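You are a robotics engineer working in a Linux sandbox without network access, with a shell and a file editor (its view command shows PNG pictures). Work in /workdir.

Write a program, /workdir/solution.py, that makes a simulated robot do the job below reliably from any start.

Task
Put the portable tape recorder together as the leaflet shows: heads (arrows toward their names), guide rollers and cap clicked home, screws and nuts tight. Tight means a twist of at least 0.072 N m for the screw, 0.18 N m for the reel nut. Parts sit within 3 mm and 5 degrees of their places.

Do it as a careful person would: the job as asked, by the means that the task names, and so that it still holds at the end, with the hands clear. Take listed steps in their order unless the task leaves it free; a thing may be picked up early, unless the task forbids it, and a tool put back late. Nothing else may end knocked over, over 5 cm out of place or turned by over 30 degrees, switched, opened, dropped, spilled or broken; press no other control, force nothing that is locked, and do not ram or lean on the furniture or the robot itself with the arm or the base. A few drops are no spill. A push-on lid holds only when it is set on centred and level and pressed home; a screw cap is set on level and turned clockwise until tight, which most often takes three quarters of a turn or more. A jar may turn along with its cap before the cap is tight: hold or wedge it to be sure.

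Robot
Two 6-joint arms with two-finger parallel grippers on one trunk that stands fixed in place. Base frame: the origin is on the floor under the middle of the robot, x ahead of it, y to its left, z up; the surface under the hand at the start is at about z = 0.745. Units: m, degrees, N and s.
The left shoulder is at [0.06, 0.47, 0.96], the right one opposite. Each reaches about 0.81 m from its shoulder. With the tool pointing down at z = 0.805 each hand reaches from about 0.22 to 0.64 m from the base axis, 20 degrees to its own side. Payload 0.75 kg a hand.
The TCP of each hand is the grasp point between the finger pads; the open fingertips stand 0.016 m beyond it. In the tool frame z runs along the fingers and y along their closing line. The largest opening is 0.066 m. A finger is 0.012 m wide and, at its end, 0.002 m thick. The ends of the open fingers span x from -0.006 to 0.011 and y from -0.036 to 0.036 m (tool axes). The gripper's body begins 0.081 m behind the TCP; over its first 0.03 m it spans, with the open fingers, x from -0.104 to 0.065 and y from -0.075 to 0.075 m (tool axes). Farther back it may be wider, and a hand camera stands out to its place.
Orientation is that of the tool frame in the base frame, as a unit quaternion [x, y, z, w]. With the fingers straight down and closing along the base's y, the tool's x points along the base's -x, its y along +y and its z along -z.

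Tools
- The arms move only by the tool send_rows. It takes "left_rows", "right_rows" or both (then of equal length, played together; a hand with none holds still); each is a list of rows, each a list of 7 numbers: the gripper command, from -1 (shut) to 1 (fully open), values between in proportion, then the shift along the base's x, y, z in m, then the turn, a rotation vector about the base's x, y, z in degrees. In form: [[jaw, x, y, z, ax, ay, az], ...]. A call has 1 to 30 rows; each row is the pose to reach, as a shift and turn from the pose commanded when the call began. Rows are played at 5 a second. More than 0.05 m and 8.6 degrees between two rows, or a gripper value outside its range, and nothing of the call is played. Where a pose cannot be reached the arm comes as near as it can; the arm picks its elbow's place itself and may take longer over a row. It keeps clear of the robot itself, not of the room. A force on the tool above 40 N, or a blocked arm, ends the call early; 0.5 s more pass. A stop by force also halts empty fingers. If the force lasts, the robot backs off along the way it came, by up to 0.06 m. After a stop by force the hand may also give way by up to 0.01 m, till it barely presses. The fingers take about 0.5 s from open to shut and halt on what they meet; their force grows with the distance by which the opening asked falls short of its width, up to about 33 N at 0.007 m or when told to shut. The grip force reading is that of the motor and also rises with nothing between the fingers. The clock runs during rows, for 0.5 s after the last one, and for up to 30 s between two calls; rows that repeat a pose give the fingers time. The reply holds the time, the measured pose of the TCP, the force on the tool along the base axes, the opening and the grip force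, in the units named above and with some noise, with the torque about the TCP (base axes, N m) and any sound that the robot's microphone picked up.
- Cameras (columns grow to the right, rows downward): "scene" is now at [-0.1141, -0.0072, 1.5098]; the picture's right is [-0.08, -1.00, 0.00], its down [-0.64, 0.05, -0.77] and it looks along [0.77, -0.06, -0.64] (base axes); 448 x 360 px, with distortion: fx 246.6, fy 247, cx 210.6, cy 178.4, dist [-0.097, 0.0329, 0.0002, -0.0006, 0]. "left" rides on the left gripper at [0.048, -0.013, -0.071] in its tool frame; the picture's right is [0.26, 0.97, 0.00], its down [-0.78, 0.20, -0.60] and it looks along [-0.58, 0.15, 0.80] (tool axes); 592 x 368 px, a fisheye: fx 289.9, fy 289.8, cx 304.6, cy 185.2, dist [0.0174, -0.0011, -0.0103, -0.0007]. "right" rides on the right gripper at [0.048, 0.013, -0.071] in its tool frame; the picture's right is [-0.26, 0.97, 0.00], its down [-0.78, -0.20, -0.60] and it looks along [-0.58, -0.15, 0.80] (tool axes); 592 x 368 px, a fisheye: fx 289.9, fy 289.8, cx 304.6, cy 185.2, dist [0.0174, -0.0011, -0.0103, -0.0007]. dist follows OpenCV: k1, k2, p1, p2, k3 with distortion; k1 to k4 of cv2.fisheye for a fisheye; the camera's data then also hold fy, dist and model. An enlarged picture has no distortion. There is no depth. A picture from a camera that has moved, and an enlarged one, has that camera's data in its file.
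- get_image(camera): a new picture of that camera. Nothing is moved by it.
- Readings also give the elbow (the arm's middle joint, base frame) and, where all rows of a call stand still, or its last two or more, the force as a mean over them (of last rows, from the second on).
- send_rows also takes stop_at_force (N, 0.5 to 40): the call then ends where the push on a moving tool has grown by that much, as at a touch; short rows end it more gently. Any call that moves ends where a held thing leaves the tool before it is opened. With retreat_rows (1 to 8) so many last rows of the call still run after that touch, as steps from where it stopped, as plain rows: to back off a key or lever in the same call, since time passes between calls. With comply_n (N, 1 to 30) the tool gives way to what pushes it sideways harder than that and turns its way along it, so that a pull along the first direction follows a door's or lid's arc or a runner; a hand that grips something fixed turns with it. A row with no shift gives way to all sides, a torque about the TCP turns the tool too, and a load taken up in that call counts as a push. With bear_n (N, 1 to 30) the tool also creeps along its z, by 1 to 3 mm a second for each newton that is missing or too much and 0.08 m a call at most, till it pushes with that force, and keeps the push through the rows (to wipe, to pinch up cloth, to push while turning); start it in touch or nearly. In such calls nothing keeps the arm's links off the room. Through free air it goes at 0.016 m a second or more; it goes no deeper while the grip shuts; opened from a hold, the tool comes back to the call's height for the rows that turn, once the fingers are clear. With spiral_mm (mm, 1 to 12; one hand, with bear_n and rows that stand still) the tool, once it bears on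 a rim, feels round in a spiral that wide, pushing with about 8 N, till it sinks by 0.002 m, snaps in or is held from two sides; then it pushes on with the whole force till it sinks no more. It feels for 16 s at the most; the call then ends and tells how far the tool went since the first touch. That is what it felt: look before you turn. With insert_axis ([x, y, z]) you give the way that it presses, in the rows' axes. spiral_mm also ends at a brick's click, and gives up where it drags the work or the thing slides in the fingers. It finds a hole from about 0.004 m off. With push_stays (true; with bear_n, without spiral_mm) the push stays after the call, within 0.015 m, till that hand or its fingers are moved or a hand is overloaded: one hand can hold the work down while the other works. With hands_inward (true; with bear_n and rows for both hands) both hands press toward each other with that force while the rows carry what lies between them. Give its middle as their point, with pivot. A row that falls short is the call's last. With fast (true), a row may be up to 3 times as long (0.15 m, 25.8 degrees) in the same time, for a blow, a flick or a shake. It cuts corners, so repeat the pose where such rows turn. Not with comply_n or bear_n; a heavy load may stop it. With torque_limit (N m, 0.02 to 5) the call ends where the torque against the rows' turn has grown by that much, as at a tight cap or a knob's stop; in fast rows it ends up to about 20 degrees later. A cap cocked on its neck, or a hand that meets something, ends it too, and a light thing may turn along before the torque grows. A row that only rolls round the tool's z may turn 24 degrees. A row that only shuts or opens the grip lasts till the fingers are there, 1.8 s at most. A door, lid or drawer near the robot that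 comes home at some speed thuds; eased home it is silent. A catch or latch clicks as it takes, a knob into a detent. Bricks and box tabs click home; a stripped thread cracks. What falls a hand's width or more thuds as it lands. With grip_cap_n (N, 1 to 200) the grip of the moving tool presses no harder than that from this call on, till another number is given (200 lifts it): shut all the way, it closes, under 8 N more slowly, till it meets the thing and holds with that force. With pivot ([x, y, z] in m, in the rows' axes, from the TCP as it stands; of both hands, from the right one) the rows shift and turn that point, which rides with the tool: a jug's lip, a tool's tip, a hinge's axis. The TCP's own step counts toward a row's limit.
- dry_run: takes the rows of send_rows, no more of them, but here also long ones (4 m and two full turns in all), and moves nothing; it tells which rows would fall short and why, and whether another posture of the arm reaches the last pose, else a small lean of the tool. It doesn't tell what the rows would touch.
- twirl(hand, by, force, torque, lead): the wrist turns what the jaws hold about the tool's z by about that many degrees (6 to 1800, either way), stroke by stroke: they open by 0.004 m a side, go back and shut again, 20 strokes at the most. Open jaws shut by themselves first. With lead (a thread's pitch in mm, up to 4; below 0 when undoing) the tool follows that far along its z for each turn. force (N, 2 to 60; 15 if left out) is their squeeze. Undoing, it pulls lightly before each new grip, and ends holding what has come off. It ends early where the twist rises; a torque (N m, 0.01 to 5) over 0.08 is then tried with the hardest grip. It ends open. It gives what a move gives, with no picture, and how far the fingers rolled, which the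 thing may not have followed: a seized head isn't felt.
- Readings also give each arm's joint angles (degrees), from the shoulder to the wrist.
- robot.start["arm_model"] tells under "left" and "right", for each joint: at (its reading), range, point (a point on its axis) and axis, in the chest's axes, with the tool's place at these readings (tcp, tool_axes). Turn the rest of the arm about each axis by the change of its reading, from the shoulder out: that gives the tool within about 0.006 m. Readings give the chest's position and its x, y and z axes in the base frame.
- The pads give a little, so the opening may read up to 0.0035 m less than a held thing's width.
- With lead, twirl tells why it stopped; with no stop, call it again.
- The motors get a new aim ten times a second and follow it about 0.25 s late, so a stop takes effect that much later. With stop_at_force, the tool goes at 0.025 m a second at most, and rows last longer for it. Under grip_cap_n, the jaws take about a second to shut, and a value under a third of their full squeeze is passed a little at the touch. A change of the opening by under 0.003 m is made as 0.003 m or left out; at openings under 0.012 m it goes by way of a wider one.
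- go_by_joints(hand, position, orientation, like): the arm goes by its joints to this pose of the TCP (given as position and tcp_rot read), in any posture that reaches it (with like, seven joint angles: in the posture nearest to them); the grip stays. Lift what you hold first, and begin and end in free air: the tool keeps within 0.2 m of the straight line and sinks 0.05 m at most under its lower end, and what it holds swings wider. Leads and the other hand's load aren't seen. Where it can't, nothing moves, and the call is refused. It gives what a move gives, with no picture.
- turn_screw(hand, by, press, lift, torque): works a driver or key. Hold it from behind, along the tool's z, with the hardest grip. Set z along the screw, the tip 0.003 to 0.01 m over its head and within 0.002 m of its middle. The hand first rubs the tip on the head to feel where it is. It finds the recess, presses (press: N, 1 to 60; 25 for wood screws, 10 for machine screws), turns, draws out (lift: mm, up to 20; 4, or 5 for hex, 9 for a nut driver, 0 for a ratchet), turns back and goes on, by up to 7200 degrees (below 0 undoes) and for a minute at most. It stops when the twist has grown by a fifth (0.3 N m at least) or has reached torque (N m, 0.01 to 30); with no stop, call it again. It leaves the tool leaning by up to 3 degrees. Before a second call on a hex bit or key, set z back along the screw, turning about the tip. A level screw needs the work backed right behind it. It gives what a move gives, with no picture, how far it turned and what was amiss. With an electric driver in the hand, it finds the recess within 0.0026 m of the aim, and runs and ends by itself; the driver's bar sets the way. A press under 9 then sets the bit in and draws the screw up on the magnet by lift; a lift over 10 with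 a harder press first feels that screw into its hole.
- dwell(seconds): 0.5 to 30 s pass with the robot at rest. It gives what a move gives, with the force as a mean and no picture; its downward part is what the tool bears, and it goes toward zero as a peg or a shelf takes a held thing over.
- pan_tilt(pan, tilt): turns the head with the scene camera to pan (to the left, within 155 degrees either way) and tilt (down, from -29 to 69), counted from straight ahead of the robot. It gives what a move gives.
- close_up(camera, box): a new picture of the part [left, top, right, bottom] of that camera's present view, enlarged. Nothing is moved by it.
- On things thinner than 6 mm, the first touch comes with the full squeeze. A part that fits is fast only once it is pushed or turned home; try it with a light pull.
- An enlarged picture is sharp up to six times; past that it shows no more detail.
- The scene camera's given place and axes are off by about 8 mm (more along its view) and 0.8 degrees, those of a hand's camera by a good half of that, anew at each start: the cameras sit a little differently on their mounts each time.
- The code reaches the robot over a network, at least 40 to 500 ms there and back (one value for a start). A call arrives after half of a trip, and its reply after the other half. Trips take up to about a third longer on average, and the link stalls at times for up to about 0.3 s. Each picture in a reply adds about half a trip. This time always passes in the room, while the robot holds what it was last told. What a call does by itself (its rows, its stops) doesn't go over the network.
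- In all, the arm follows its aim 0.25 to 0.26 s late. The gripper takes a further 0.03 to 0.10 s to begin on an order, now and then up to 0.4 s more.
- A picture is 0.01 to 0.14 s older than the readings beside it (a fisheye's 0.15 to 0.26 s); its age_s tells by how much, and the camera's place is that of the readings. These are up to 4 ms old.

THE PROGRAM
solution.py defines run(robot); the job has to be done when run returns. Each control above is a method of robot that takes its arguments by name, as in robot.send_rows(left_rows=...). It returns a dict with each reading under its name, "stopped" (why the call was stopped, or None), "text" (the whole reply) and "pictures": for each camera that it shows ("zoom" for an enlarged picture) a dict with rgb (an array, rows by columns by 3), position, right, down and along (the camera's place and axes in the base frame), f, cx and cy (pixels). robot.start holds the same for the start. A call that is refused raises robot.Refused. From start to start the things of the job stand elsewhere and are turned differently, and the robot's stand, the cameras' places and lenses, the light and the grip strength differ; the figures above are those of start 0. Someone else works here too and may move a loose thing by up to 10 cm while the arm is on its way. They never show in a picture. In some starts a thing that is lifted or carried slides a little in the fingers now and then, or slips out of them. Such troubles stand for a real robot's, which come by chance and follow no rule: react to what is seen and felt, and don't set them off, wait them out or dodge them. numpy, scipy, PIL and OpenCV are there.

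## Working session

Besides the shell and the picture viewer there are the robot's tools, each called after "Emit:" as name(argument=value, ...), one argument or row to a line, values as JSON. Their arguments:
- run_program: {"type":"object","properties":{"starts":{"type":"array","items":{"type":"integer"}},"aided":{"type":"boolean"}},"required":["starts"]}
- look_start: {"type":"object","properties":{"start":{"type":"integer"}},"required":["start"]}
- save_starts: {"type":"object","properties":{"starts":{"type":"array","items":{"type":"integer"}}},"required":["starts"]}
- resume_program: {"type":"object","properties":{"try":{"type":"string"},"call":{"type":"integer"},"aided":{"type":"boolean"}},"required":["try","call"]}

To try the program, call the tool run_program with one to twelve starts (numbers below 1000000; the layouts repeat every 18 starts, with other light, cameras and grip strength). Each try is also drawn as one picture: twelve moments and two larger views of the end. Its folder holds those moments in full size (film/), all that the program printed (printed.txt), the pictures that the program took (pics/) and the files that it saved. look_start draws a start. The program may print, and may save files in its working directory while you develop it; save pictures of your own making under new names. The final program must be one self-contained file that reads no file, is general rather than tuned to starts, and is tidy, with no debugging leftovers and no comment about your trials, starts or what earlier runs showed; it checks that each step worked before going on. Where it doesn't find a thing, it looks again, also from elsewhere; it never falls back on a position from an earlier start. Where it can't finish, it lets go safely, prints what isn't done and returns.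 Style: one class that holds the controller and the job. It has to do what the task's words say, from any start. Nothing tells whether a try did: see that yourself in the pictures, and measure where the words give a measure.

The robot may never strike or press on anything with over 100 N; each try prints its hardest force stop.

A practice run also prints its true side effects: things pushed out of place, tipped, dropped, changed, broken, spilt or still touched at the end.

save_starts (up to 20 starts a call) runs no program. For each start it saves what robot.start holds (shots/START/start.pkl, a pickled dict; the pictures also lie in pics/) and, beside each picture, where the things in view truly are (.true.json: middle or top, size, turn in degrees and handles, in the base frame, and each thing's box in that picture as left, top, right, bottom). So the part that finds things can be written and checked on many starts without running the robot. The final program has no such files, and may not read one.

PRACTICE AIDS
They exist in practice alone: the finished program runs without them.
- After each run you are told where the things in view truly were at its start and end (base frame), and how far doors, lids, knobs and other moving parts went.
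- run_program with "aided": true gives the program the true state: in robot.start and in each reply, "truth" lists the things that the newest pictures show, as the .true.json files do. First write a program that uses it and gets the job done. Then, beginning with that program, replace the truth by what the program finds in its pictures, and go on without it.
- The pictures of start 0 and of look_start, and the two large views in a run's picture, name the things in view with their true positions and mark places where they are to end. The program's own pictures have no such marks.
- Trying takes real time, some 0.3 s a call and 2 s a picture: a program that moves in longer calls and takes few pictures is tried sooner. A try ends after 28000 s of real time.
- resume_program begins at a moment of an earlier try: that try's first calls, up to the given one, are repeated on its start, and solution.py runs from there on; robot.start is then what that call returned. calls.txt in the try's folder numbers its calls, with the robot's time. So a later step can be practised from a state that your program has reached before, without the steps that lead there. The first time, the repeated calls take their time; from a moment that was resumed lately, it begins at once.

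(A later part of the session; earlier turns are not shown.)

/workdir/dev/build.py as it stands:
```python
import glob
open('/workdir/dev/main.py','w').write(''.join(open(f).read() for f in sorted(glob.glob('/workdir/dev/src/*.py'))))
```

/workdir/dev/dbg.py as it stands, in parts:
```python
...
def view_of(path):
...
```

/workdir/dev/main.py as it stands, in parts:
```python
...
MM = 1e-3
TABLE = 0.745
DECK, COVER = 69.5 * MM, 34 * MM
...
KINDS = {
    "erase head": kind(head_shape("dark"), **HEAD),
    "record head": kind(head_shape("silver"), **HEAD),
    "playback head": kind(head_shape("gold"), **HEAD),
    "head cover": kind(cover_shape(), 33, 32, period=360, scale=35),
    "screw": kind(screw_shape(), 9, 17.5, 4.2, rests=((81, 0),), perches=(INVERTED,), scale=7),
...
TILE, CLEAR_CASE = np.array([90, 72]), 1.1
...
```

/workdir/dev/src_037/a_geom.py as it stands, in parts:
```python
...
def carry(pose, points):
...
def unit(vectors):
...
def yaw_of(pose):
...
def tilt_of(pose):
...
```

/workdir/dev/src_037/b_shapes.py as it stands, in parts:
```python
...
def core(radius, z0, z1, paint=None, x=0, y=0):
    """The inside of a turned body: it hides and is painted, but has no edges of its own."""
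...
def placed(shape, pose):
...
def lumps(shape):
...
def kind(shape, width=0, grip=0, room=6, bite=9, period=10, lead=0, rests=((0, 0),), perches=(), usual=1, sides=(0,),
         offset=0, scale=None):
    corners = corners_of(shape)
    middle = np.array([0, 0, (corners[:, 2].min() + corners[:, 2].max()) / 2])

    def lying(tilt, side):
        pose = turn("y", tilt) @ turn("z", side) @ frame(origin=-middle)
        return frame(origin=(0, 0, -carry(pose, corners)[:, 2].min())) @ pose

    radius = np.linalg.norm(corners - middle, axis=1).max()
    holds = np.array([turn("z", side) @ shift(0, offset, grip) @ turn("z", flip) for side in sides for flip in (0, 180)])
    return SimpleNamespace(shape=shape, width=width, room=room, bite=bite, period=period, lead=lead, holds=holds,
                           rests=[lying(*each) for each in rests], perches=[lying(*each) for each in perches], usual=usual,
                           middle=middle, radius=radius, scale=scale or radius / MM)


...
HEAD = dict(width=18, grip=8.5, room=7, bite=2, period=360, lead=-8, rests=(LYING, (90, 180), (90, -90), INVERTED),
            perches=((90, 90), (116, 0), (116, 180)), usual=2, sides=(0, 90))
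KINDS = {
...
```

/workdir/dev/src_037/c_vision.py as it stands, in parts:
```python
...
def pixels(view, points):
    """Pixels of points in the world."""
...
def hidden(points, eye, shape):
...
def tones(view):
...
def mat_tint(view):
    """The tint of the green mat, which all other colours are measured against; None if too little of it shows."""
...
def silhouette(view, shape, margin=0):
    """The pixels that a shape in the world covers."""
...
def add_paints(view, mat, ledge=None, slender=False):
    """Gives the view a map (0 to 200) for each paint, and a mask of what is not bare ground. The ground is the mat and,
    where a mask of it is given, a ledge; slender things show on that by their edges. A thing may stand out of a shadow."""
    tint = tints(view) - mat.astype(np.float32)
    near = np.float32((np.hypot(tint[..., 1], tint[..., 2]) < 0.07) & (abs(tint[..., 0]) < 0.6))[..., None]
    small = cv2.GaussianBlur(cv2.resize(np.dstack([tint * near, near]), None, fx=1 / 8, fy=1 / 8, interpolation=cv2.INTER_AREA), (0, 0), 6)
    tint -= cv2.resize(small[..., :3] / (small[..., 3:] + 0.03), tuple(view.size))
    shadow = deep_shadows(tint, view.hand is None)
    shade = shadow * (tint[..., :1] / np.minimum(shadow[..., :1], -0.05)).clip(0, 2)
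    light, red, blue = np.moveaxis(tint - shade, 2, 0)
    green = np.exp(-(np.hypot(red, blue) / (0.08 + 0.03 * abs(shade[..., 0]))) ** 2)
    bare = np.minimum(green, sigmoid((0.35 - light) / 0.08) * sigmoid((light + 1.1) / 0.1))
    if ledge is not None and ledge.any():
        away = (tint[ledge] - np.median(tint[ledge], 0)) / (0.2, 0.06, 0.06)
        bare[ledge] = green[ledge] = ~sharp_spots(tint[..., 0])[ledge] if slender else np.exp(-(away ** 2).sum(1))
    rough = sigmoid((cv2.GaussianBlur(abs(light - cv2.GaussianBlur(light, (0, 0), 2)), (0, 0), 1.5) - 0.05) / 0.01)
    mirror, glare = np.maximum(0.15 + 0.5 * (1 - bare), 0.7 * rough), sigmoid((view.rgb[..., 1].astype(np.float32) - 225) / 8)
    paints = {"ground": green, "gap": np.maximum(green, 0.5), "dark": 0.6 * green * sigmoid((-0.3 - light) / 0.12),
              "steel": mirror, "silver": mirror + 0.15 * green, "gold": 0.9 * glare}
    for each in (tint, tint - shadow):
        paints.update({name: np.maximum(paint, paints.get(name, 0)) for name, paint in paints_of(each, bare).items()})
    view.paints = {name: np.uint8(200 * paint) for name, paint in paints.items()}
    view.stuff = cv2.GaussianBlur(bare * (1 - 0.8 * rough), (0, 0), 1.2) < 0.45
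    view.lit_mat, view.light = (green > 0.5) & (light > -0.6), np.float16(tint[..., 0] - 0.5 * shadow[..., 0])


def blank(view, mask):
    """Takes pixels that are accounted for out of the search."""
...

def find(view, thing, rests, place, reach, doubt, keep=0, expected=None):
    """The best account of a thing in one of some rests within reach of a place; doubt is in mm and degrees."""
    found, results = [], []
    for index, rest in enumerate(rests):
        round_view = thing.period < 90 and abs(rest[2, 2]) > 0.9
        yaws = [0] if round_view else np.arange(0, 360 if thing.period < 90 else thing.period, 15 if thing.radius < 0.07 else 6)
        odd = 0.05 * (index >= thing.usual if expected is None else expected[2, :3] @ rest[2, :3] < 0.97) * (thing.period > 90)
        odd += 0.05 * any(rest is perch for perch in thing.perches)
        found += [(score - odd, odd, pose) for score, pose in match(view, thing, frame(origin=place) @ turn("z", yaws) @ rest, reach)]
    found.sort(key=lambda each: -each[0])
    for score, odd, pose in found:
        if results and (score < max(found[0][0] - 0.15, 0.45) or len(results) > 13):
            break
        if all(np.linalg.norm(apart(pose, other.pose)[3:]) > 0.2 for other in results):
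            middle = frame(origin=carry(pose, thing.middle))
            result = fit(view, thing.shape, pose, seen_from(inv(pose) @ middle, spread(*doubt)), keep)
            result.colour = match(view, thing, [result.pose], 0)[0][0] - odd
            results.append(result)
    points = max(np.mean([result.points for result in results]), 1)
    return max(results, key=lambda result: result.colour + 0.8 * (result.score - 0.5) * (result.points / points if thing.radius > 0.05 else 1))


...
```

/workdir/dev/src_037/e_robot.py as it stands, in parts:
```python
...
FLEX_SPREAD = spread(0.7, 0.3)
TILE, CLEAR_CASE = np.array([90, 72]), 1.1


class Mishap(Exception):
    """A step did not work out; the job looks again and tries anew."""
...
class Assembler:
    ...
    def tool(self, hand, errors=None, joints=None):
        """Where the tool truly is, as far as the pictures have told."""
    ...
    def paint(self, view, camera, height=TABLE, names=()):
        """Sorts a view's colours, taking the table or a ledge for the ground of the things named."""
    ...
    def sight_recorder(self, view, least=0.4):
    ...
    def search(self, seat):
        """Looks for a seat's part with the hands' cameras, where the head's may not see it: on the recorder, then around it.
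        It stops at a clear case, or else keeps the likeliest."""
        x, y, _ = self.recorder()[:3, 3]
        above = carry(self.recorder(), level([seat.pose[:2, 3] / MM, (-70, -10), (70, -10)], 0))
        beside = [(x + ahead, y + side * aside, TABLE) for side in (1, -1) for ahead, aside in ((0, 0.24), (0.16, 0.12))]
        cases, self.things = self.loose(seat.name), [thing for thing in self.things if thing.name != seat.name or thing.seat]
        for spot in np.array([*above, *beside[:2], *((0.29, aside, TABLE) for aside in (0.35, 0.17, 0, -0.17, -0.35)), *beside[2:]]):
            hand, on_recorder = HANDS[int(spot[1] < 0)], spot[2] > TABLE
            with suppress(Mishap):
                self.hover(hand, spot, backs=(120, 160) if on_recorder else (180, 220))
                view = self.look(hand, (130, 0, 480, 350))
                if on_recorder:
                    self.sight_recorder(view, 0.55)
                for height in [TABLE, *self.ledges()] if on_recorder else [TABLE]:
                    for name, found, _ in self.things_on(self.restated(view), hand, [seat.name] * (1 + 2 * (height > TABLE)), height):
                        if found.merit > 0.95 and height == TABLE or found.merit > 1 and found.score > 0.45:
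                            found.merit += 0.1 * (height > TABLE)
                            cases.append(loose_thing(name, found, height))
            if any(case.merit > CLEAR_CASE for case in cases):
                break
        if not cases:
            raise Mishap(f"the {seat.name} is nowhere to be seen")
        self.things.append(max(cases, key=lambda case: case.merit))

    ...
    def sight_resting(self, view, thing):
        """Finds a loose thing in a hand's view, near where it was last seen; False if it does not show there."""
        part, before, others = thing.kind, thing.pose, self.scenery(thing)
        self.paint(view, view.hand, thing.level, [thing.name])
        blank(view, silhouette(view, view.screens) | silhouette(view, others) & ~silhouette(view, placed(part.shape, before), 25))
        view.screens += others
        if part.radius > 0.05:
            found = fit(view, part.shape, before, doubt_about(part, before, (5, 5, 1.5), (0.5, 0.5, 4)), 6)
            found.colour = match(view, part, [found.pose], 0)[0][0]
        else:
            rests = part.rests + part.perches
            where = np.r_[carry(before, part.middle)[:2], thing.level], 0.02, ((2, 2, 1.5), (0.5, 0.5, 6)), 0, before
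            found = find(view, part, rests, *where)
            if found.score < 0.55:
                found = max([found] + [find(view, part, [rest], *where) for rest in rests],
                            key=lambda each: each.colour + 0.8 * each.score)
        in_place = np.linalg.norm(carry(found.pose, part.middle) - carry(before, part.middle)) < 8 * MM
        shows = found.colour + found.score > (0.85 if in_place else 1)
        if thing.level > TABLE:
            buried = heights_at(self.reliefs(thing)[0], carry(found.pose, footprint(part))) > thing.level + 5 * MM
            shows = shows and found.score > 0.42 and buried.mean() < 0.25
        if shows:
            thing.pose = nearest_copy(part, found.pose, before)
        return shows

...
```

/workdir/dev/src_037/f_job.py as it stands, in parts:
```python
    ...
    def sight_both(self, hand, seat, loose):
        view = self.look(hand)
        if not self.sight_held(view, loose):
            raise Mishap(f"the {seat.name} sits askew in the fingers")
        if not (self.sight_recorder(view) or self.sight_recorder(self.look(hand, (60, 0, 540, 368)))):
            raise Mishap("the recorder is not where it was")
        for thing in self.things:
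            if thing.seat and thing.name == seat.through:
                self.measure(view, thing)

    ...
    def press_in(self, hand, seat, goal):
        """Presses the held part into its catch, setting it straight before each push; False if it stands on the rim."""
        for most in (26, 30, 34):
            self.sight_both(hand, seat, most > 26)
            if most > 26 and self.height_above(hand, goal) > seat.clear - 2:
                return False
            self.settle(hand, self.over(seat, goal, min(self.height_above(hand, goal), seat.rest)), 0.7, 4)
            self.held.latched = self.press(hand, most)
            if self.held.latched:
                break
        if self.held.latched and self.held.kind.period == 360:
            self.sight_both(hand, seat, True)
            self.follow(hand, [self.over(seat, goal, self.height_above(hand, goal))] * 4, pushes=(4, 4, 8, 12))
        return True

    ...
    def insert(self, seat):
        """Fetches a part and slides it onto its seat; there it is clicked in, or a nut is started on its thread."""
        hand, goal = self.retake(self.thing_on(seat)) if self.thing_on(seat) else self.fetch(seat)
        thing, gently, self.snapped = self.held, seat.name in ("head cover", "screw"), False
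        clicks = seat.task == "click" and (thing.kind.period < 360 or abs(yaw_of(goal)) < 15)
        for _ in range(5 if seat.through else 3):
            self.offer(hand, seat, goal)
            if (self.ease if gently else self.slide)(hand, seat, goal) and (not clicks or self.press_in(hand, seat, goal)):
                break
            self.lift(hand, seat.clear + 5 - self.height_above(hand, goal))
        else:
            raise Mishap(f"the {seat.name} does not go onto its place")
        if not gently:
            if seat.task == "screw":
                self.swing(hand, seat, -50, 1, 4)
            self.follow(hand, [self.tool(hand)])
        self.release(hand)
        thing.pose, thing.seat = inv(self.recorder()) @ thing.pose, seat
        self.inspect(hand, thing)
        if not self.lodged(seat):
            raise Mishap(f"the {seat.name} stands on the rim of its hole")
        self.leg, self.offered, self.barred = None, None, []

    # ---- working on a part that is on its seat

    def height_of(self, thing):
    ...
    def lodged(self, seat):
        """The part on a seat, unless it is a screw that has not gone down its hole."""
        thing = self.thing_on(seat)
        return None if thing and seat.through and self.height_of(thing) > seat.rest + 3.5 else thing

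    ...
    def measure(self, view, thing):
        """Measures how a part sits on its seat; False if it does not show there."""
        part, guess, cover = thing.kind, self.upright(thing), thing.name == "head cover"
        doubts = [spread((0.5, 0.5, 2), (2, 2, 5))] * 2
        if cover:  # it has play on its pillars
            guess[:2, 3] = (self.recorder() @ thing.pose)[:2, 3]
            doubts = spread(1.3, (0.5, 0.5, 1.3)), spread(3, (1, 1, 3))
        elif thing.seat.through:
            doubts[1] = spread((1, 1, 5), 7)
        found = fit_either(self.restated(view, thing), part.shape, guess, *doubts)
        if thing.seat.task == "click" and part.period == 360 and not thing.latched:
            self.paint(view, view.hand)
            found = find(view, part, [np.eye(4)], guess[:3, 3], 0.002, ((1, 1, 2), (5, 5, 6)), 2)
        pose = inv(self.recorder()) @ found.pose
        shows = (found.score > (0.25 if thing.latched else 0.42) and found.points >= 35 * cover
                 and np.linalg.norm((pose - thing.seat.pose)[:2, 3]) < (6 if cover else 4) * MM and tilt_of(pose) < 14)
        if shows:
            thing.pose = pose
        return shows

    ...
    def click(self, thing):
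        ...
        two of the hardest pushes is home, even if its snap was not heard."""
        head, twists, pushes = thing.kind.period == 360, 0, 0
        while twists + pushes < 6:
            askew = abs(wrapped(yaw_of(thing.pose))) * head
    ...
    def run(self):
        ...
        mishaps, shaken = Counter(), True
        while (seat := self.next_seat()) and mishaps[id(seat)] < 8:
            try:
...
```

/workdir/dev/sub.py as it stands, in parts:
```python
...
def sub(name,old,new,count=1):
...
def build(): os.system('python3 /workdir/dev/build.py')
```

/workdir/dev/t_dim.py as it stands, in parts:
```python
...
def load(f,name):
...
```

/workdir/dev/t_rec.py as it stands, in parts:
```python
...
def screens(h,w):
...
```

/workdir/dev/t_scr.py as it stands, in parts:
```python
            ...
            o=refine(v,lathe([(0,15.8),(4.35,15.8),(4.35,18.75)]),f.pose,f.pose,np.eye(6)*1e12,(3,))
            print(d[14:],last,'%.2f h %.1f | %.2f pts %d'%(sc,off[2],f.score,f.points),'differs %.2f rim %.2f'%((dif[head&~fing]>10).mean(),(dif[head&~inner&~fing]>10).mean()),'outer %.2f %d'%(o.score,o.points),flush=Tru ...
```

```bash
cd /workdir/dev; grep -v "##" ../runs/037_start274/log.txt | grep -E "=====|TAKE|MISHAP|BERTH|SURVEY|held|!!|rest " | head -40 | cut -c1-200; cat src/d_plan.py; grep -h -E "left the tool" ../runs/03[157]*/log.txt | grep MISHAP | cut -c1-70; grep -h -A2 "left the tool" ../runs/03[157]*/log.txt | grep " in \[" | cut -c8- | sort | uniq -c
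```

```text
    83 SURVEY 19 rec [641.1 -72.  813.8] 74.44 err [ 0.6 -0.1  0.1 -3.  -2.1  1.6] [-0.9 -0.2  0.3  0.3  0.4  2.7] [ 8.2 26.2 -0.7 -0.1  0.   0.4] cpu 19.34 MB 389
    83 ===== erase head 0 insert
    83 BERTH [526.7 -59.1 813.8] 90.0
    83 TAKE roller cap right lean 0 cost 0.0 rise 0.0 last True end [ 410.  -304.   744.5] 30 0 tilts 0 0 cpu 19.88
   102   rest roller cap True 0.81 0.98 moved [ 0.46  0.77 -0.4 ] at [ 459.1 -102.8  750. ] tilt 0.08
   130   held 0.95 grip at [ 3.8 -0.1  9.1] slid [ 1.7 -0.1 -0.1] [0.1 0.6 0.1] gap 16.8
   136 TAKE erase head left lean 105 cost 0.06 rise 0.0 last True end [456.6 149.2 754. ] 42 90 tilts 15 15 cpu 21.9
   150   rest erase head True 0.78 0.62 moved [ 0.71 -0.76 -0.42] at [461.6  32.5 753.5] tilt 90.08
   190   held 0.74 grip at [ 2.7  0.  14.1] slid [-0.26  0.03 -0.05] [0.2 0.5 0.6] gap 16.8
   198 TAKE head cover right lean 10 cost 0.02 rise 0.0 last True end [ 514. -320.  745.] -120 0 tilts 10 10 cpu 23.74
   212   rest head cover True 0.66 0.87 moved [ 1.5  1.3 -1. ] at [ 454.7 -210.7  761.1] tilt 0.56
   231   held 0.93 grip at [ 3.   0.2 10.5] slid [0.39 0.16 0.28] [-0.3 -0.6 -0. ] gap 32.7
   279 TOW stopped in row 16 (left hand): the held thing left the tool; the commanded pose is now the measured one left [-69.7   3.7   0.1] of [-142.    5.   -0.] [-0.  0.  0.] 0.0 right [-43.   -1.7 
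   298 SURVEY 18 rec [601.9 -70.6 813.8] 74.15 err [ 0.6 -0.   0.  -3.1 -2.2  1.6] [-1.  -0.1  0.2  0.4  0.4  2.6] [ 8.1 25.2 -0.6 -0.1  0.   0.5] cpu 43.29 MB 467
   298 BERTH [526.4 -61.7 813.8] 90.0
   374 SURVEY 18 rec [534.  -60.8 813.7] 80.17 err [ 0.6 -0.   0.  -3.2 -2.2  1.6] [-1.  -0.2  0.2  0.4  0.3  2.6] [ 8.2 24.2 -0.6 -0.1  0.   0.6] cpu 66.26 MB 477
   374 BERTH [524.1 -59.6 813.7] 90.0
   460 SURVEY 18 rec [526.2 -48.2 813.5] 87.66 err [ 0.7 -0.   0.1 -3.3 -2.3  1.9] [-1.  -0.1  0.2  0.4  0.3  2.7] [ 9.  23.5 -0.8 -0.1 -0.   0.2] cpu 83.81 MB 477
   460 ===== erase head 0 insert
   460 TAKE erase head left lean 135 cost 13.37 rise 0.0 last False end [418.  296.  763.4] -75 180 tilts 45 45 cpu 86.85
   494   rest erase head True 0.67 0.66 moved [-1.  -0.2 -0.4] at [458.2 145.  753.4] tilt 90.22
   516   !! stopped in row 22 (left hand): the held thing left the tool; the commanded pose is now the measured one ['follow', 'g', 'glide', 'travel', 'put_down']
   516 MISHAP erase head: stopped in row 22 (left hand): the held thing left the tool; the commanded pose is now the measured one
   524 SURVEY 17 rec [526.2 -48.2 813.5] 87.66 err [ 0.7 -0.   0.1 -3.3 -2.3  1.9] [-1.  -0.1  0.2  0.4  0.3  2.7] [ 9.  23.5 -0.8 -0.1 -0.   0.2] cpu 107.03 MB 477
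   524 ===== erase head 0 insert
   638 MISHAP erase head: the erase head is nowhere to be seen
   646 SURVEY 17 rec [524.9 -48.7 813. ] 87.84 err [ 0.7  0.   0.1 -3.3 -2.3  1.9] [-1.  -0.2  0.4  0.3  0.2  2.7] [ 8.4 24.7 -1.3 -0.2  0.   0.4] cpu 138.44 MB 477
   646 ===== erase head 0 insert
   754 MISHAP erase head: the erase head is nowhere to be seen
   762 SURVEY 17 rec [524.6 -48.7 812.7] 87.82 err [ 0.7  0.   0.1 -3.3 -2.3  1.9] [-1.  -0.2  0.5  0.3  0.2  2.8] [ 8.4 25.  -1.5 -0.2  0.   0.4] cpu 160.68 MB 477
   762 ===== erase head 0 insert
   867 MISHAP erase head: the erase head is nowhere to be seen
   875 SURVEY 17 rec [524.4 -48.8 812.6] 87.81 err [ 0.6  0.   0.1 -3.4 -2.3  1.9] [-0.9 -0.3  0.6  0.2  0.2  2.8] [ 8.2 25.2 -1.6 -0.2  0.   0.4] cpu 188.66 MB 477
   875 ===== erase head 0 insert
   984 MISHAP erase head: the erase head is nowhere to be seen
   992 SURVEY 17 rec [524.3 -49.  812.5] 87.8 err [ 0.6  0.   0.1 -3.4 -2.3  1.9] [-0.9 -0.3  0.6  0.2  0.2  2.8] [ 8.1 25.3 -1.7 -0.2  0.   0.3] cpu 218.43 MB 477
   992 ===== erase head 0 insert
  1100 MISHAP erase head: the erase head is nowhere to be seen


# ---------------------------------------------------------------- choosing grasps
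# A relief is a map of the heights of everything on the table, in cells of a millimetre.

LEANS, TURNS = np.arange(-140, 141, 5), np.arange(-240, 241, 10)
PAD_MIDDLE, PAD_HALF, FINGERTIP, LEAST_OVERLAP = 2.9, 5, 16, 5
CLICK = 32  # N
PARKING_SPOTS = [(0.42, 0), (0.33, 0), (0.36, 0.14), (0.36, -0.14), (0.42, 0.3), (0.42, -0.3)]


def cells(points):
    return ((points[..., :2] - MAP_CORNER) / MM).astype(np.int32).clip(0, np.array(MAP_SIZE) - 1)


def heights_at(relief, points):
    cell = cells(points)
    return relief[cell[..., 0], cell[..., 1]]


def reliefs_of(floor, shape):
    """The relief with its things grown by 1, 4 and 12 mm."""
    relief = floor.copy()
    for body in sorted(lumps(shape), key=lambda body: body.points[:, 2].max()):
        cv2.fillConvexPoly(relief, cv2.convexHull(cells(body.points)[:, ::-1].copy()), float(body.points[:, 2].max()))
    return [cv2.dilate(relief, cv2.getStructuringElement(cv2.MORPH_ELLIPSE, (2 * grown + 1,) * 2)) for grown in (1, 4, 12)]


def headroom(relief, poses, points):
    """For each pose, how far (mm) the lowest of some points that ride with it stays above a relief."""
    lowest = []
    for some in np.array_split(np.float32(poses), len(poses) // 1000 + 1):
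        spots = np.float32(points) @ some[:, :3, :3].transpose(0, 2, 1) + some[:, None, :3, 3]
        lowest.append((spots[..., 2] - heights_at(relief, spots)).min(1))
    return np.concatenate(lowest) / MM


def tools_for(holds, leans, room, bite=9):
    """Tool poses that take holds with the middle of the pads, or nearer their lower corner where room (mm) is short,
    and no farther than `bite` from the fingertips."""
    tools = holds @ leaning(0, leans)
    sine, cosine = tools[..., 2, 0], np.maximum(-tools[..., 2, 2], 0.3)
    inset = np.minimum(PAD_HALF, 0.5 * room / np.maximum(abs(sine), 1e-3))
    x, z = PAD_MIDDLE - np.sign(sine) * (PAD_HALF - inset), FINGERTIP - np.minimum((room - inset * abs(sine)) / cosine, bite)
    tools[..., :3, 3] -= (x[..., None] * tools[..., :3, 0] + z[..., None] * tools[..., :3, 2]) * MM
    return tools


def rise_for(tools, reliefs, gap, give):
    """How far (mm) tool poses must be raised for the fingertips to clear what stands around, how far they would be for
    comfort, and which of the two to take if they may be raised by `give`."""
    needed, wished = (np.maximum(-headroom(relief, tools, hand_points(gap)[0]), 0) for relief in reliefs[:2])
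    return needed, wished, np.where(wished > give, needed, wished)


def tool_costs(hand, tools, reliefs, gap, give=1, push=0):
    """How bad tool poses are for an arm, if they may be raised by `give` mm over what stands around; infinite if unfit."""
    flat = tools.reshape(-1, 4, 4)
    costs = ramp(180 - tilt_of(flat), 5, 61) + np.where(abs(flat[:, 2, 1]) < 0.25, 0, np.inf)
    able = np.isfinite(costs)
    costs[able] += strain(hand, flat[able], push)
    able = np.isfinite(costs)
    flat, body = flat[able], hand_points(gap)[1]
    needed, wished, rise = rise_for(flat, reliefs, gap, give)
    spare = [headroom(relief, flat, body) + rise for relief in reliefs]
    costs[able] += (np.where((needed > give) | (spare[0] < 1), np.inf, 0.15 * needed) + 0.1 * wished.clip(max=8)
                    + ((15 - spare[1]).clip(0, 25) / 12) ** 2 + 0.5 * (spare[2] < 3))
    return costs.reshape(tools.shape[:-2])


def copies(part, pose):
    """The poses that are the same as one, for a part that is symmetric about its axis."""
    return pose @ turn("z", np.arange(0, 360, part.period if abs(pose[2, 2]) > 0.9 else 360))


def nearest_copy(part, pose, other):
    alike = copies(part, pose)
    return alike[np.einsum("kij,ij->k", alike[:, :3, :3], other[:3, :3]).argmax()]


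def grasp_costs(part, poses, reliefs, give=1, push=0):
    """Costs by pose, hand, hold and lean."""
    tools = tools_for((poses[:, None] @ part.holds)[:, :, None], LEANS, part.room, part.bite)
    return np.stack([tool_costs(hand, tools, reliefs, part.width + 9, give, push) for hand in HANDS], 1)


def seat_costs(seat, recorder, reliefs):
    """The poses in which a part may go onto its seat, in the recorder's frame, and their costs by grasp."""
    part, yaws = KINDS[seat.name], np.arange(0, 360, 10 if seat.name != "head cover" else 360)
    goals = seat.pose @ turn("z", yaws)
    costs = grasp_costs(part, recorder @ shift(z=seat.rest * (seat.task == "screw")) @ goals, reliefs,
                        push=CLICK * (seat.task == "click"))
    if seat.through:
        costs += np.interp(LEANS, (-50, -40, 0), (0, 2, 4.5))  # from above, the camera sees best where the tip is
    elif seat.task == "screw":
        costs = np.max([np.roll(costs, back, 0) for back in range(6)], 0)
    elif seat.task == "click" and part.period == 360:
        askew = abs(wrapped(yaws))[:, None, None, None]
        costs += np.where(askew <= 10, 0.15 * askew, 14 + askew / 100) + 1.5 * (LEANS > 0)
    return goals, costs


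def within_reach(recorder, floor):
    """Whether the hands can serve all seats of a recorder that stands so with some ease."""
    shape = placed(RECORDER.shape, recorder)
    for each in SEATS:
        if seat_costs(each, recorder, reliefs_of(floor, shape))[1].min() > 3.5:
            return False
        shape += placed(KINDS[each.name].shape, recorder @ each.pose)
    return True


def pin_grasps(recorder, reliefs):
    """The best pair of pins to tow the recorder by: a grasp for each hand, in the recorder's frame."""
    options = []
    for x, y, height in PIN_PAIRS:
        total, grasps = 0, {}
        for hand, side in zip(HANDS, np.sign(recorder[1, 0]) * np.array([1, -1])):
            holds = shift(side * x, y, height) @ turn("z", np.arange(0, 360, 10))
            tools = tools_for(holds[:, None], LEANS, height - 4, 14).reshape(-1, 4, 4)
            costs = tool_costs(hand, recorder @ tools, reliefs, 24)
            grasps[hand], total = tools[costs.argmin()], total + costs.min()
        options.append(SimpleNamespace(cost=total, grasps=grasps))
    return min(options, key=lambda option: option.cost)


def footprint(part):
    """Points all through a part."""
    points = []
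    for body in lumps(part.shape):
        points += [np.linspace(body.points.mean(0), corner, 2 + int(part.radius / 0.008)) for corner in body.points]
    return np.unique((np.vstack(points) / 0.004).round() * 0.004, axis=0)


def parking_poses(part, relief, bare, toppled=False):
    """Ways to put a part down on the bare table or on the deck: for each of some spots and rests, one for each turn.
    A round part that has toppled may be put down on its side."""
    rests = part.rests + [each for each in part.perches if toppled and part.period < 90 and abs(each[2, 2]) < 0.1]
    grid = np.stack(np.mgrid[0.25:0.66:0.008, -0.44:0.44:0.008], -1).reshape(-1, 2)
    yaws, points, groups = np.arange(0, 360, 15), footprint(part), []
    for height, anchors in ((TABLE, PARKING_SPOTS), (TABLE + DECK, PARKING_SPOTS[:1])):
        even = abs(relief - height) < MM
        space = np.minimum(cv2.distanceTransform(np.uint8(even), cv2.DIST_L2, 3) - 10,
                           cv2.distanceTransform(np.uint8(bare | (height > TABLE)), cv2.DIST_L2, 3) - 12)
        spots = grid[heights_at(space, grid) > 0]
        for rest in rests if len(spots) else ():
            turns = turn("z", yaws * (part.period == 360 or rest[2, 2] < 0.9)) @ rest
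            outlines = [cv2.convexHull(np.float32(carry(each, points)[:, :2]))[:, 0] for each in turns]
            clear = np.array([heights_at(space, spots[:, None] + np.vstack(np.linspace(each, np.roll(each, 1, 0), 8))).min(1)
                              for each in outlines])
            for anchor in anchors:
                merit = np.where(clear > 0, np.minimum(clear, 20) * MM, -1) - 0.2 * np.linalg.norm(spots - anchor, axis=1)
                poses = turn("z", yaws) @ rest
                poses[:, :3, 3] += np.c_[spots[merit.argmax(1)], np.full(len(yaws), height)]
                groups.append(poses[merit.max(1) > -0.04])
    return [each for each in groups if len(each)]


def endways(part, pose):
    """A stand-in for a part that lies on its side, to be taken by its two ends and put down as it lies."""
    hold = frame(origin=part.middle) @ inv(frame(pose[:3, :3])) @ turn("z", np.degrees(np.arctan2(-pose[0, 2], pose[1, 2])))
    corners = carry(inv(hold), corners_of(part.shape)) / MM
    return SimpleNamespace(**dict(vars(part), holds=hold @ turn("z", [0, 180]), width=np.ptp(corners[:, 1]), perches=[], bite=9,
                                  room=min(-corners[:, 2].min() - 0.5, 7), rests=[shift(z=-corners[:, 2].min()) @ inv(hold)]))


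def first_leg(part, pose, goals, goal_costs, reliefs, bare=None, barred=()):
    """The first move on the cheapest way from a resting pose to one of the goals, if need be over bare spots on the table."""
    starts = copies(part, pose)
    above_hold = (carry(pose, corners_of(part.shape))[:, 2].max() - (pose @ part.holds)[:, 2, 3].max()) / MM
    give = above_hold + min(part.room, part.bite) - LEAST_OVERLAP
    if part.period < 90 and abs(pose[2, 2]) < 0.9:
        give = min(give, max(part.room - 3, 0.5))
    start_costs = grasp_costs(part, starts, reliefs, give)
    for leg in barred:
        start_costs[:, HANDS.index(leg.hand), :, abs(LEANS - leg.lean) < 8] += 1.5
    ends, end_costs = goals, goal_costs
    if bare is not None and (start_costs.min(0) + goal_costs.min(0)).min() > 3:
        groups = parking_poses(part, reliefs[0], bare, pose[2, 2] < 0.9)
        spots = np.concatenate(groups or [np.zeros((0, 4, 4))])
        costs = grasp_costs(part, spots, reliefs) + 2.0 * (spots[:, 2, 3] > TABLE + DECK / 2)[:, None, None, None]
        leaving = np.concatenate([np.broadcast_to(block.min(0), block.shape) if part.period < 90 and abs(each[0, 2, 2]) > 0.9
                                  else block for each, block in zip(groups, np.split(costs, np.cumsum([len(g) for g in groups])))]
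                                 or [costs])
        ends = np.concatenate([goals, spots])
        for _ in range(3):
            onward = (leaving + end_costs.min(0)).min((1, 2, 3)) + 2.5
            end_costs = np.concatenate([goal_costs, costs + onward[:, None, None, None]])
    totals = start_costs.min(0) + end_costs.min(0)
    hand, hold, lean = np.unravel_index(totals.argmin(), totals.shape)
    start, end = (each[:, hand, hold, lean].argmin() for each in (start_costs, end_costs))
    tool = tools_for(starts[start] @ part.holds[hold], LEANS[[lean]], part.room, part.bite)
    rise = rise_for(tool, reliefs, part.width + 9, give)[2][0]
    return SimpleNamespace(cost=totals.min(), rise=rise, hand=HANDS[hand], hold=part.holds[hold], lean=LEANS[lean],
                           start=starts[start], end=ends[end], last=end < len(goals))


def best_stroke(part, pose, reliefs, penalty, anywhere):
    """The hand, grasp and turn (degrees) that turn a fitted part best, with a penalty for each of the TURNS."""
    costs = grasp_costs(part, pose @ turn("z", np.arange(0, 360, 10)), reliefs, push=CLICK * (not anywhere))
    back, forth = (np.maximum.accumulate([np.roll(costs, -way * step, 0) for step in range(25)]) for way in (-1, 1))
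    totals = np.concatenate([back[:0:-1], forth])[:, :36 if anywhere else 1] + penalty[:, None, None, None, None]
    by, start, hand, hold, lean = np.unravel_index(totals.argmin(), totals.shape)
    return SimpleNamespace(cost=totals.min(), hand=HANDS[hand], by=TURNS[by],
                           grasp=tools_for(turn("z", 10 * start) @ part.holds[hold], LEANS[lean], part.room, part.bite))
  1396 MISHAP pinch roller: stopped in row 10 (right hand): the held t
   144 MISHAP erase head: stopped in row 3 (left hand): the held thing
  1886 MISHAP empty reel: stopped in row 8 (left hand): the held thing
   471 MISHAP head cover: stopped in row 5 (left hand): the held thing
   633 MISHAP screw: stopped in row 23 (left hand): the held thing lef
  1922 MISHAP empty reel: stopped in row 5 (left hand): the held thing
   531 MISHAP head cover: stopped in row 4 (right hand): the held thin
   516 MISHAP erase head: stopped in row 22 (left hand): the held thin
   599 MISHAP screw: stopped in row 1 (right hand): the held thing lef
      1    in ['run', 'advance', 'insert', 'ease', 'nudge']
      1    in ['run', 'advance', 'insert', 'fetch', 'put_down', 'travel', 'glide']
      1    in ['run', 'advance', 'insert', 'fetch', 'take', 'lift', 'glide']
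      6    in ['run', 'advance', 'insert', 'offer', 'travel', 'glide']
```

```bash
cd /workdir/dev; cat > e1.py <<'E'
from sub import *
sub('c_vision','''    view.lit_mat, view.light = (green > 0.5) & (light > -0.6), np.float16(tint[..., 0] - 0.5 * shadow[..., 0])
''','''    view.lit_mat, view.light = (green > 0.5) & (light > -0.6), np.float16(tint[..., 0] - 0.5 * shadow[..., 0])
    view.redness = np.float16(tint[..., 1] + 0.5 * tint[..., 2])
''')
sub('c_vision','''def find(view, thing, rests,''','''def lacks_arrow(view, part, pose):
    """Whether the top of a head in this pose would face a hand's camera, free of glare, and yet shows nothing red."""
    if not view.hand or part.shape[-1].paint != "red" or part.period < 360 or part.radius > 0.025:
        return False
    arrow, eye = carry(pose, part.shape[-1].points), view.pose[:3, 3]
    shown = ~hidden(arrow, eye, view.screens) & (abs(2 * pixels(view, arrow) - view.size) < view.size).all(1)
    if unit(eye - arrow[0]) @ pose[:3, 2] < 0.4 or not shown.all():
        return False
    top = silhouette(view, placed(core(7, 19, 19.5), pose))
    return np.percentile(np.float32(view.redness[top]), 90) < 0.3 and np.median(view.rgb[top, 1]) < 225


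def stands_out(view, pose):
    """Whether most of a screw's head differs from what is around it, which an empty hole is too small to do."""
    screw, free = placed(lumps(KINDS["screw"].shape), pose), ~silhouette(view, view.screens[:2], 3)
    head = silhouette(view, screw[1:]) & free
    around = silhouette(view, placed(core(7.5, 15.8, 18.7), pose)) & ~silhouette(view, screw, 3) & free
    return head.any() and around.any() and (abs(tones(view)[head] - np.median(tones(view)[around], 0)).max(1) > 10).mean() > 0.58


def find(view, thing, rests,''')
sub('c_vision','''[0][0] - odd
''','''[0][0] - odd - 0.3 * lacks_arrow(view, thing, result.pose)
''')
sub('c_vision','''    if not view.hand or part.shape[-1].paint != "red" or part.period < 360 or part.radius > 0.025:
        return False''','''    if not (view.hand and part.arrow):
        return False''')
sub('b_shapes','''         offset=0, scale=None):''','''         offset=0, scale=None, arrow=False):''')
sub('b_shapes','''scale=scale or radius / MM)''','''scale=scale or radius / MM, arrow=arrow)''')
sub('b_shapes','''usual=2, sides=(0, 90))''','''usual=2, sides=(0, 90), arrow=True)''')
sub('f_job','''        if not (self.sight_recorder(view) or''','''        if self.held.kind.arrow:
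            self.paint(view, hand)
            if lacks_arrow(view, self.held.kind, self.tool(hand) @ self.held.pose):
                raise Mishap(f"the {seat.name} is upside down in the fingers")
        if not (self.sight_recorder(view) or''')
sub('f_job','''        if self.held.latched and self.held.kind.period == 360:''','''        if self.held.latched and self.held.kind.arrow:''')
sub('f_job','''(thing.kind.period < 360 or abs(yaw_of(goal)) < 15)''','''(not thing.kind.arrow or abs(yaw_of(goal)) < 15)''')
sub('f_job','''thing.kind.period == 360, 0, 0''','''thing.kind.arrow, 0, 0''')
sub('d_plan','''    elif seat.task == "click" and part.period == 360:''','''    elif part.arrow:''')
sub('f_job','''        if thing.seat.task == "click" and part.period == 360 and not thing.latched:
            self.paint(view, view.hand)
            found = find(view, part, [np.eye(4)], guess[:3, 3], 0.002, ((1, 1, 2), (5, 5, 6)), 2)
''','''        if part.arrow and not thing.latched:
            self.paint(view, view.hand)
            found = find(view, part, [np.eye(4)], guess[:3, 3], 0.002, ((1, 1, 2), (5, 5, 6)), 2)
            if lacks_arrow(view, part, found.pose):
                return False
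''')
sub('f_job','''        if shows:
            thing.pose = pose''','''        if shows and thing.seat.through:
            shows = (pose - thing.seat.pose)[2, 3] > -2.6 * MM and stands_out(view, found.pose)
        if shows:
            thing.pose = pose''')
sub('f_job','''        if not self.lodged(seat):
            raise Mishap(f"the {seat.name} stands on the rim of its hole")
        self.leg, self.offered, self.barred = None, None, []''','''        self.leg, self.offered, self.barred = None, None, []
        if not self.lodged(seat):
            raise Mishap(f"the {seat.name} stands on the rim of its hole")''')
sub('f_job','''self.height_of(thing) > seat.rest + 3.5 else thing''','''self.height_of(thing) + 0.3 * tilt_of(thing.pose) > seat.rest + 3.5 else thing''')
sub('e_robot','''(-70, -10), (70, -10)], 0))''','''(-70, -10), (70, -10), (-80, 65), (80, 65)], 0))''')
sub('f_job','''mishaps[id(seat)] < 8:''','''mishaps[id(seat)] < 8 and self.reply["time_s"] < PATIENCE:''')
sub('e_robot','''TILE, CLEAR_CASE = np.array([90, 72]), 1.1
''','''TILE, CLEAR_CASE = np.array([90, 72]), 1.1
PATIENCE = 4200  # s
''')
build()
E
python3 e1.py; sed -i 's/print(d\[14:\],last,/print(d[14:],last,stands_out(v,f.pose),/' t_scr.py; cat > t_arrow2.py <<'E'
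from dbg import *
for vn,lev in(('034',TABLE),('035',TABLE),('051',TABLE+DECK)):
    v=view_of('037_start279/v'+vn);m=mat_tint(v);m=v.d['mats']['right'] if m is None else m
    add_paints(v,m);part=KINDS['playback head'];th=[t for t in v.d['things'] if t[0]=='playback head'][0]
    blank(v,silhouette(v,v.screens))
    f=find(v,part,part.rests+part.perches,np.r_[carry(th[1],part.middle)[:2],lev],0.02,((2,2,1.5),(.5,.5,6)),0,th[1])
    print(vn,f.colour,f.score,tilt_of(f.pose),f.pose[:3,2],th[1][:3,2],lacks_arrow(v,part,th[1]))
k=0
for d in sorted(glob.glob('/workdir/runs/03[57]*')):
    for f in sorted(glob.glob(d+'/v0[0-6]*.pkl')):
        D=pickle.load(open(f,'rb'))
        if 'tool' not in D or any(t[0]=='head cover' and (t[2] or t[3]) for t in D['things']): continue
        for name,pose,seat,held,done in D['things']:
            if not name.endswith('head') or done or not(seat or held): continue
            W=D['tool']@pose if held else D['rec']@pose
            v=view_of(f[14:-4]);m=mat_tint(v);add_paints(v,D['mats']['right'] if m is None else m);k+=1
            if lacks_arrow(v,KINDS[name],W): print(f[14:],name,held,flush=True)
print(k)
E
(timeout 250 python3 t_scr.py 0 1 > /tmp/scr.txt 2>&1 &) ; timeout 400 python3 t_arrow2.py; grep -c True /tmp/scr.txt; grep -v True /tmp/scr.txt; grep 286 /tmp/scr.txt | grep True
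```

```text
034 0.6698217511177063 0.6025782666274424 90.14646347982834 [-0.19 -0.98 -0.  ] [0.21 0.98 0.  ] True
035 0.7586571097373962 0.6773738329381644 90.34097410810074 [-0.18 -0.98 -0.01] [ 0.2   0.98 -0.  ] True
051 0.4990559220314026 0.42957336821544817 90.08738593015744 [ 0.95  0.33 -0.  ] [ 0.03 -1.    0.  ] True
037_start279/v036.pkl playback head True
037_start279/v037.pkl playback head True
037_start279/v038.pkl playback head True
037_start279/v039.pkl playback head True
037_start279/v040.pkl playback head True
037_start279/v041.pkl playback head False
037_start279/v042.pkl playback head False
037_start279/v044.pkl playback head False
037_start279/v047.pkl playback head False
037_start279/v049.pkl playback head False
037_start279/v053.pkl playback head True
037_start279/v054.pkl playback head True
037_start279/v055.pkl playback head True
037_start279/v056.pkl playback head True
037_start279/v057.pkl playback head True
037_start279/v058.pkl playback head False
037_start279/v060.pkl playback head False
037_start279/v061.pkl playback head False
037_start279/v063.pkl playback head False
453
137
037_start286 051 False 0.49 h 4.7 | 0.48 pts 53 differs 0.52 rim 0.05 outer 0.00 0
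037_start286 062 False 0.61 h -3.6 | 0.74 pts 33 differs 0.37 rim 0.39 outer 0.00 0
037_start286 064 False 0.80 h -4.5 | 0.00 pts 0 differs 0.51 rim 0.47 outer 0.00 0
037_start286 066 False 0.51 h -2.7 | 0.51 pts 47 differs 0.37 rim 0.37 outer 0.00 0
037_start286 068 False 0.50 h -1.5 | 0.65 pts 48 differs 0.42 rim 0.39 outer 0.00 0
037_start286 059 True 0.72 h 7.1 | 0.72 pts 65 differs 0.86 rim 0.88 outer 0.40 11
037_start286 060 True 0.73 h -4.0 | 0.61 pts 33 differs 0.58 rim 0.53 outer 0.00 0
```

```bash
cd /workdir/dev; cp main.py /workdir/solution.py; (cd /tmp/fake/start3 && timeout 500 python3 /workdir/dev/tf.py full >/dev/null 2>&1; grep -E "CRASH|Traceback|MISHAP|END" log.txt | cut -c1-150 | head -20); sed -n 1,60p main.py; python3 -m pyflakes main.py 2>&1 | head; awk 'length>140' main.py | wc -l
```

```text
   133 MISHAP erase head: the erase head is upside down in the fingers
   242 MISHAP erase head: the erase head is upside down in the fingers
   351 MISHAP erase head: the erase head is upside down in the fingers
   646 MISHAP erase head: the erase head could not be brought into a fit grasp
   849 MISHAP erase head: the erase head could not be brought into a fit grasp
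   993 MISHAP record head: the record head is upside down in the fingers
  1133 MISHAP playback head: the playback head is upside down in the fingers
  1218 MISHAP playback head: the playback head is upside down in the fingers
  1304 MISHAP playback head: the playback head is upside down in the fingers
  1400 MISHAP playback head: the playback head is upside down in the fingers
  1647 MISHAP screw: the screw does not show on its place
  1742 MISHAP screw: the screw does not show on its place
  1838 MISHAP screw: the screw does not show on its place
  1936 MISHAP screw: the screw does not show on its place
  2058 MISHAP screw: the screw does not show on its place
  2148 MISHAP screw: the screw does not show on its place
  2148 END 4 done; mishaps 16 cpu 283.73 MB 386
"""Assembles the portable tape recorder with two arms, guided by models fitted to the cameras' pictures.

Poses are 4 x 4 matrices in metres. Shapes are written in millimetres, angles in degrees; joint angles are radians.
"""
import itertools
from collections import Counter
from contextlib import suppress
from types import SimpleNamespace

import cv2
import numpy as np
from scipy import fft
from scipy.optimize import lsq_linear
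from scipy.spatial import ConvexHull
from scipy.spatial.transform import Rotation

MM = 1e-3
TABLE = 0.745
DECK, COVER = 69.5 * MM, 34 * MM
TRUNK_FRONT, TRUNK_TOP, WORKPLACE = 0.183, 0.865, (0.84, 0.62)
SIDE_TABLE = ((24, 0.865), (120, 0.95))  # millimetres past the table's right edge, and the height to keep above there
MAP_CORNER, MAP_SIZE = np.array([0.1, -0.75]), (850, 1500)
HANDS = ("left", "right")


# ---------------------------------------------------------------- poses

def frame(axes=np.eye(3), origin=(0, 0, 0)):
    pose = np.eye(4)
    pose[:3, :3], pose[:3, 3] = axes, origin
    return pose


def shift(x=0, y=0, z=0):
    """A translation in millimetres."""
    return frame(origin=np.array([x, y, z], float) * MM)


def turn(axis, degrees):
    """Rotations about "x", "y" or "z", one for each angle given."""
    angle = np.radians(degrees)
    i, j = {"x": (1, 2), "y": (2, 0), "z": (0, 1)}[axis]
    pose = np.broadcast_to(np.eye(4), np.shape(angle) + (4, 4)).copy()
    pose[..., i, i] = pose[..., j, j] = np.cos(angle)
    pose[..., j, i], pose[..., i, j] = np.sin(angle), -np.sin(angle)
    return pose


def inv(pose):
    return np.linalg.inv(pose)


def carry(pose, points):
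    return np.asarray(points) @ pose[:3, :3].T + pose[:3, 3]


def unit(vectors):
    vectors = np.asarray(vectors, float)
    return vectors / np.maximum(np.linalg.norm(vectors, axis=-1, keepdims=True), 1e-12)

python3.13: No module named pyflakes
2
```

```bash
cd /workdir/dev; cat tf.py | cut -c1-220 | head -40; ls /tmp/fake/start3 | head -5; awk 'length>140' main.py
```

```text
import sys,os;sys.path.insert(0,'/workdir/dev')
from fake import *
import harness,importlib
exp=importlib.import_module(sys.argv[1])
real=harness._fit
harness._fit=lambda v,s,g,c,k=4: SimpleNamespace(pose=g,score=.9,information=np.eye(6)*1e6,points=100) if v.hand or v.size[0]==592 else real(v,s,g,c,k)
rf=main.find
def find(v,t,rests,p,*a):
    if not v.hand: return rf(v,t,rests,p,*a)
    rf(v,t,rests[:1],p,*a);s=harness.A[0];th=min(s.things,key=lambda x:np.linalg.norm(s.pose_of(x)[:2,3]-p[:2]));r=main.fit(v,t.shape,s.pose_of(th),None);r.colour=.8;return r
main.find=find

main.Assembler.holds=lambda s,h,t: True
f=Fake(harness.START);f.width=lambda:.018
exp.run(f)
calls.pkl
log.txt
state0037.pkl
state0081.pkl
state0091.pkl
                spectra[name] = fft.rfft2(np.float32(cv2.warpAffine(view.paints[name], warp, (side, side), borderValue=60)) / 200 + 1e-4, size)
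    return max(results, key=lambda result: result.colour + 0.8 * (result.score - 0.5) * (result.points / points if thing.radius > 0.05 else 1))
```

```bash
cd /workdir/dev; cat > e2.py <<'E'
from sub import *
sub('c_vision','''                spectra[name] = fft.rfft2(np.float32(cv2.warpAffine(view.paints[name], warp, (side, side), borderValue=60)) / 200 + 1e-4, size)
''','''                patch = cv2.warpAffine(view.paints[name], warp, (side, side), borderValue=60)
                spectra[name] = fft.rfft2(np.float32(patch) / 200 + 1e-4, size)
''')
sub('c_vision','''    return max(results, key=lambda result: result.colour + 0.8 * (result.score - 0.5) * (result.points / points if thing.radius > 0.05 else 1))''',
'''    weights = [0.8 * (result.points / points if thing.radius > 0.05 else 1) for result in results]
    return results[np.argmax([result.colour + weight * (result.score - 0.5) for result, weight in zip(results, weights)])]''')
build()
E
python3 e2.py; cp main.py /workdir/solution.py; rm -rf src_038; cp -r src src_038; cp main.py main_038.py; python3 t_surv2.py 037_start279 037_start286 2>&1 | cut -c1-250 | tail -5; timeout 100 python3 t_arrow2.py | head -3; grep -nE "open\(|pickle|truth|import os|import sys" /workdir/solution.py
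```

```text
037_start279 19 
037_start286 19 
034 0.6698217511177063 0.6025782666274424 90.14646347982834 [-0.19 -0.98 -0.  ] [0.21 0.98 0.  ] True
035 0.7586571097373962 0.6773738329381644 90.34097410810074 [-0.18 -0.98 -0.01] [ 0.2   0.98 -0.  ] True
051 0.4990559220314026 0.42957336821544817 90.08738593015744 [ 0.95  0.33 -0.  ] [ 0.03 -1.    0.  ] True
Traceback (most recent call last):
  File "/workdir/dev/t_arrow2.py", line 17, in <module>
    if lacks_arrow(v,KINDS[name],W): print(f[14:],name,held,flush=True)
                                     ~~~~~^^^^^^^^^^^^^^^^^^^^^^^^^^^^^
BrokenPipeError: [Errno 32] Broken pipe
Exception ignored on flushing sys.stdout:
BrokenPipeError: [Errno 32] Broken pipe
```

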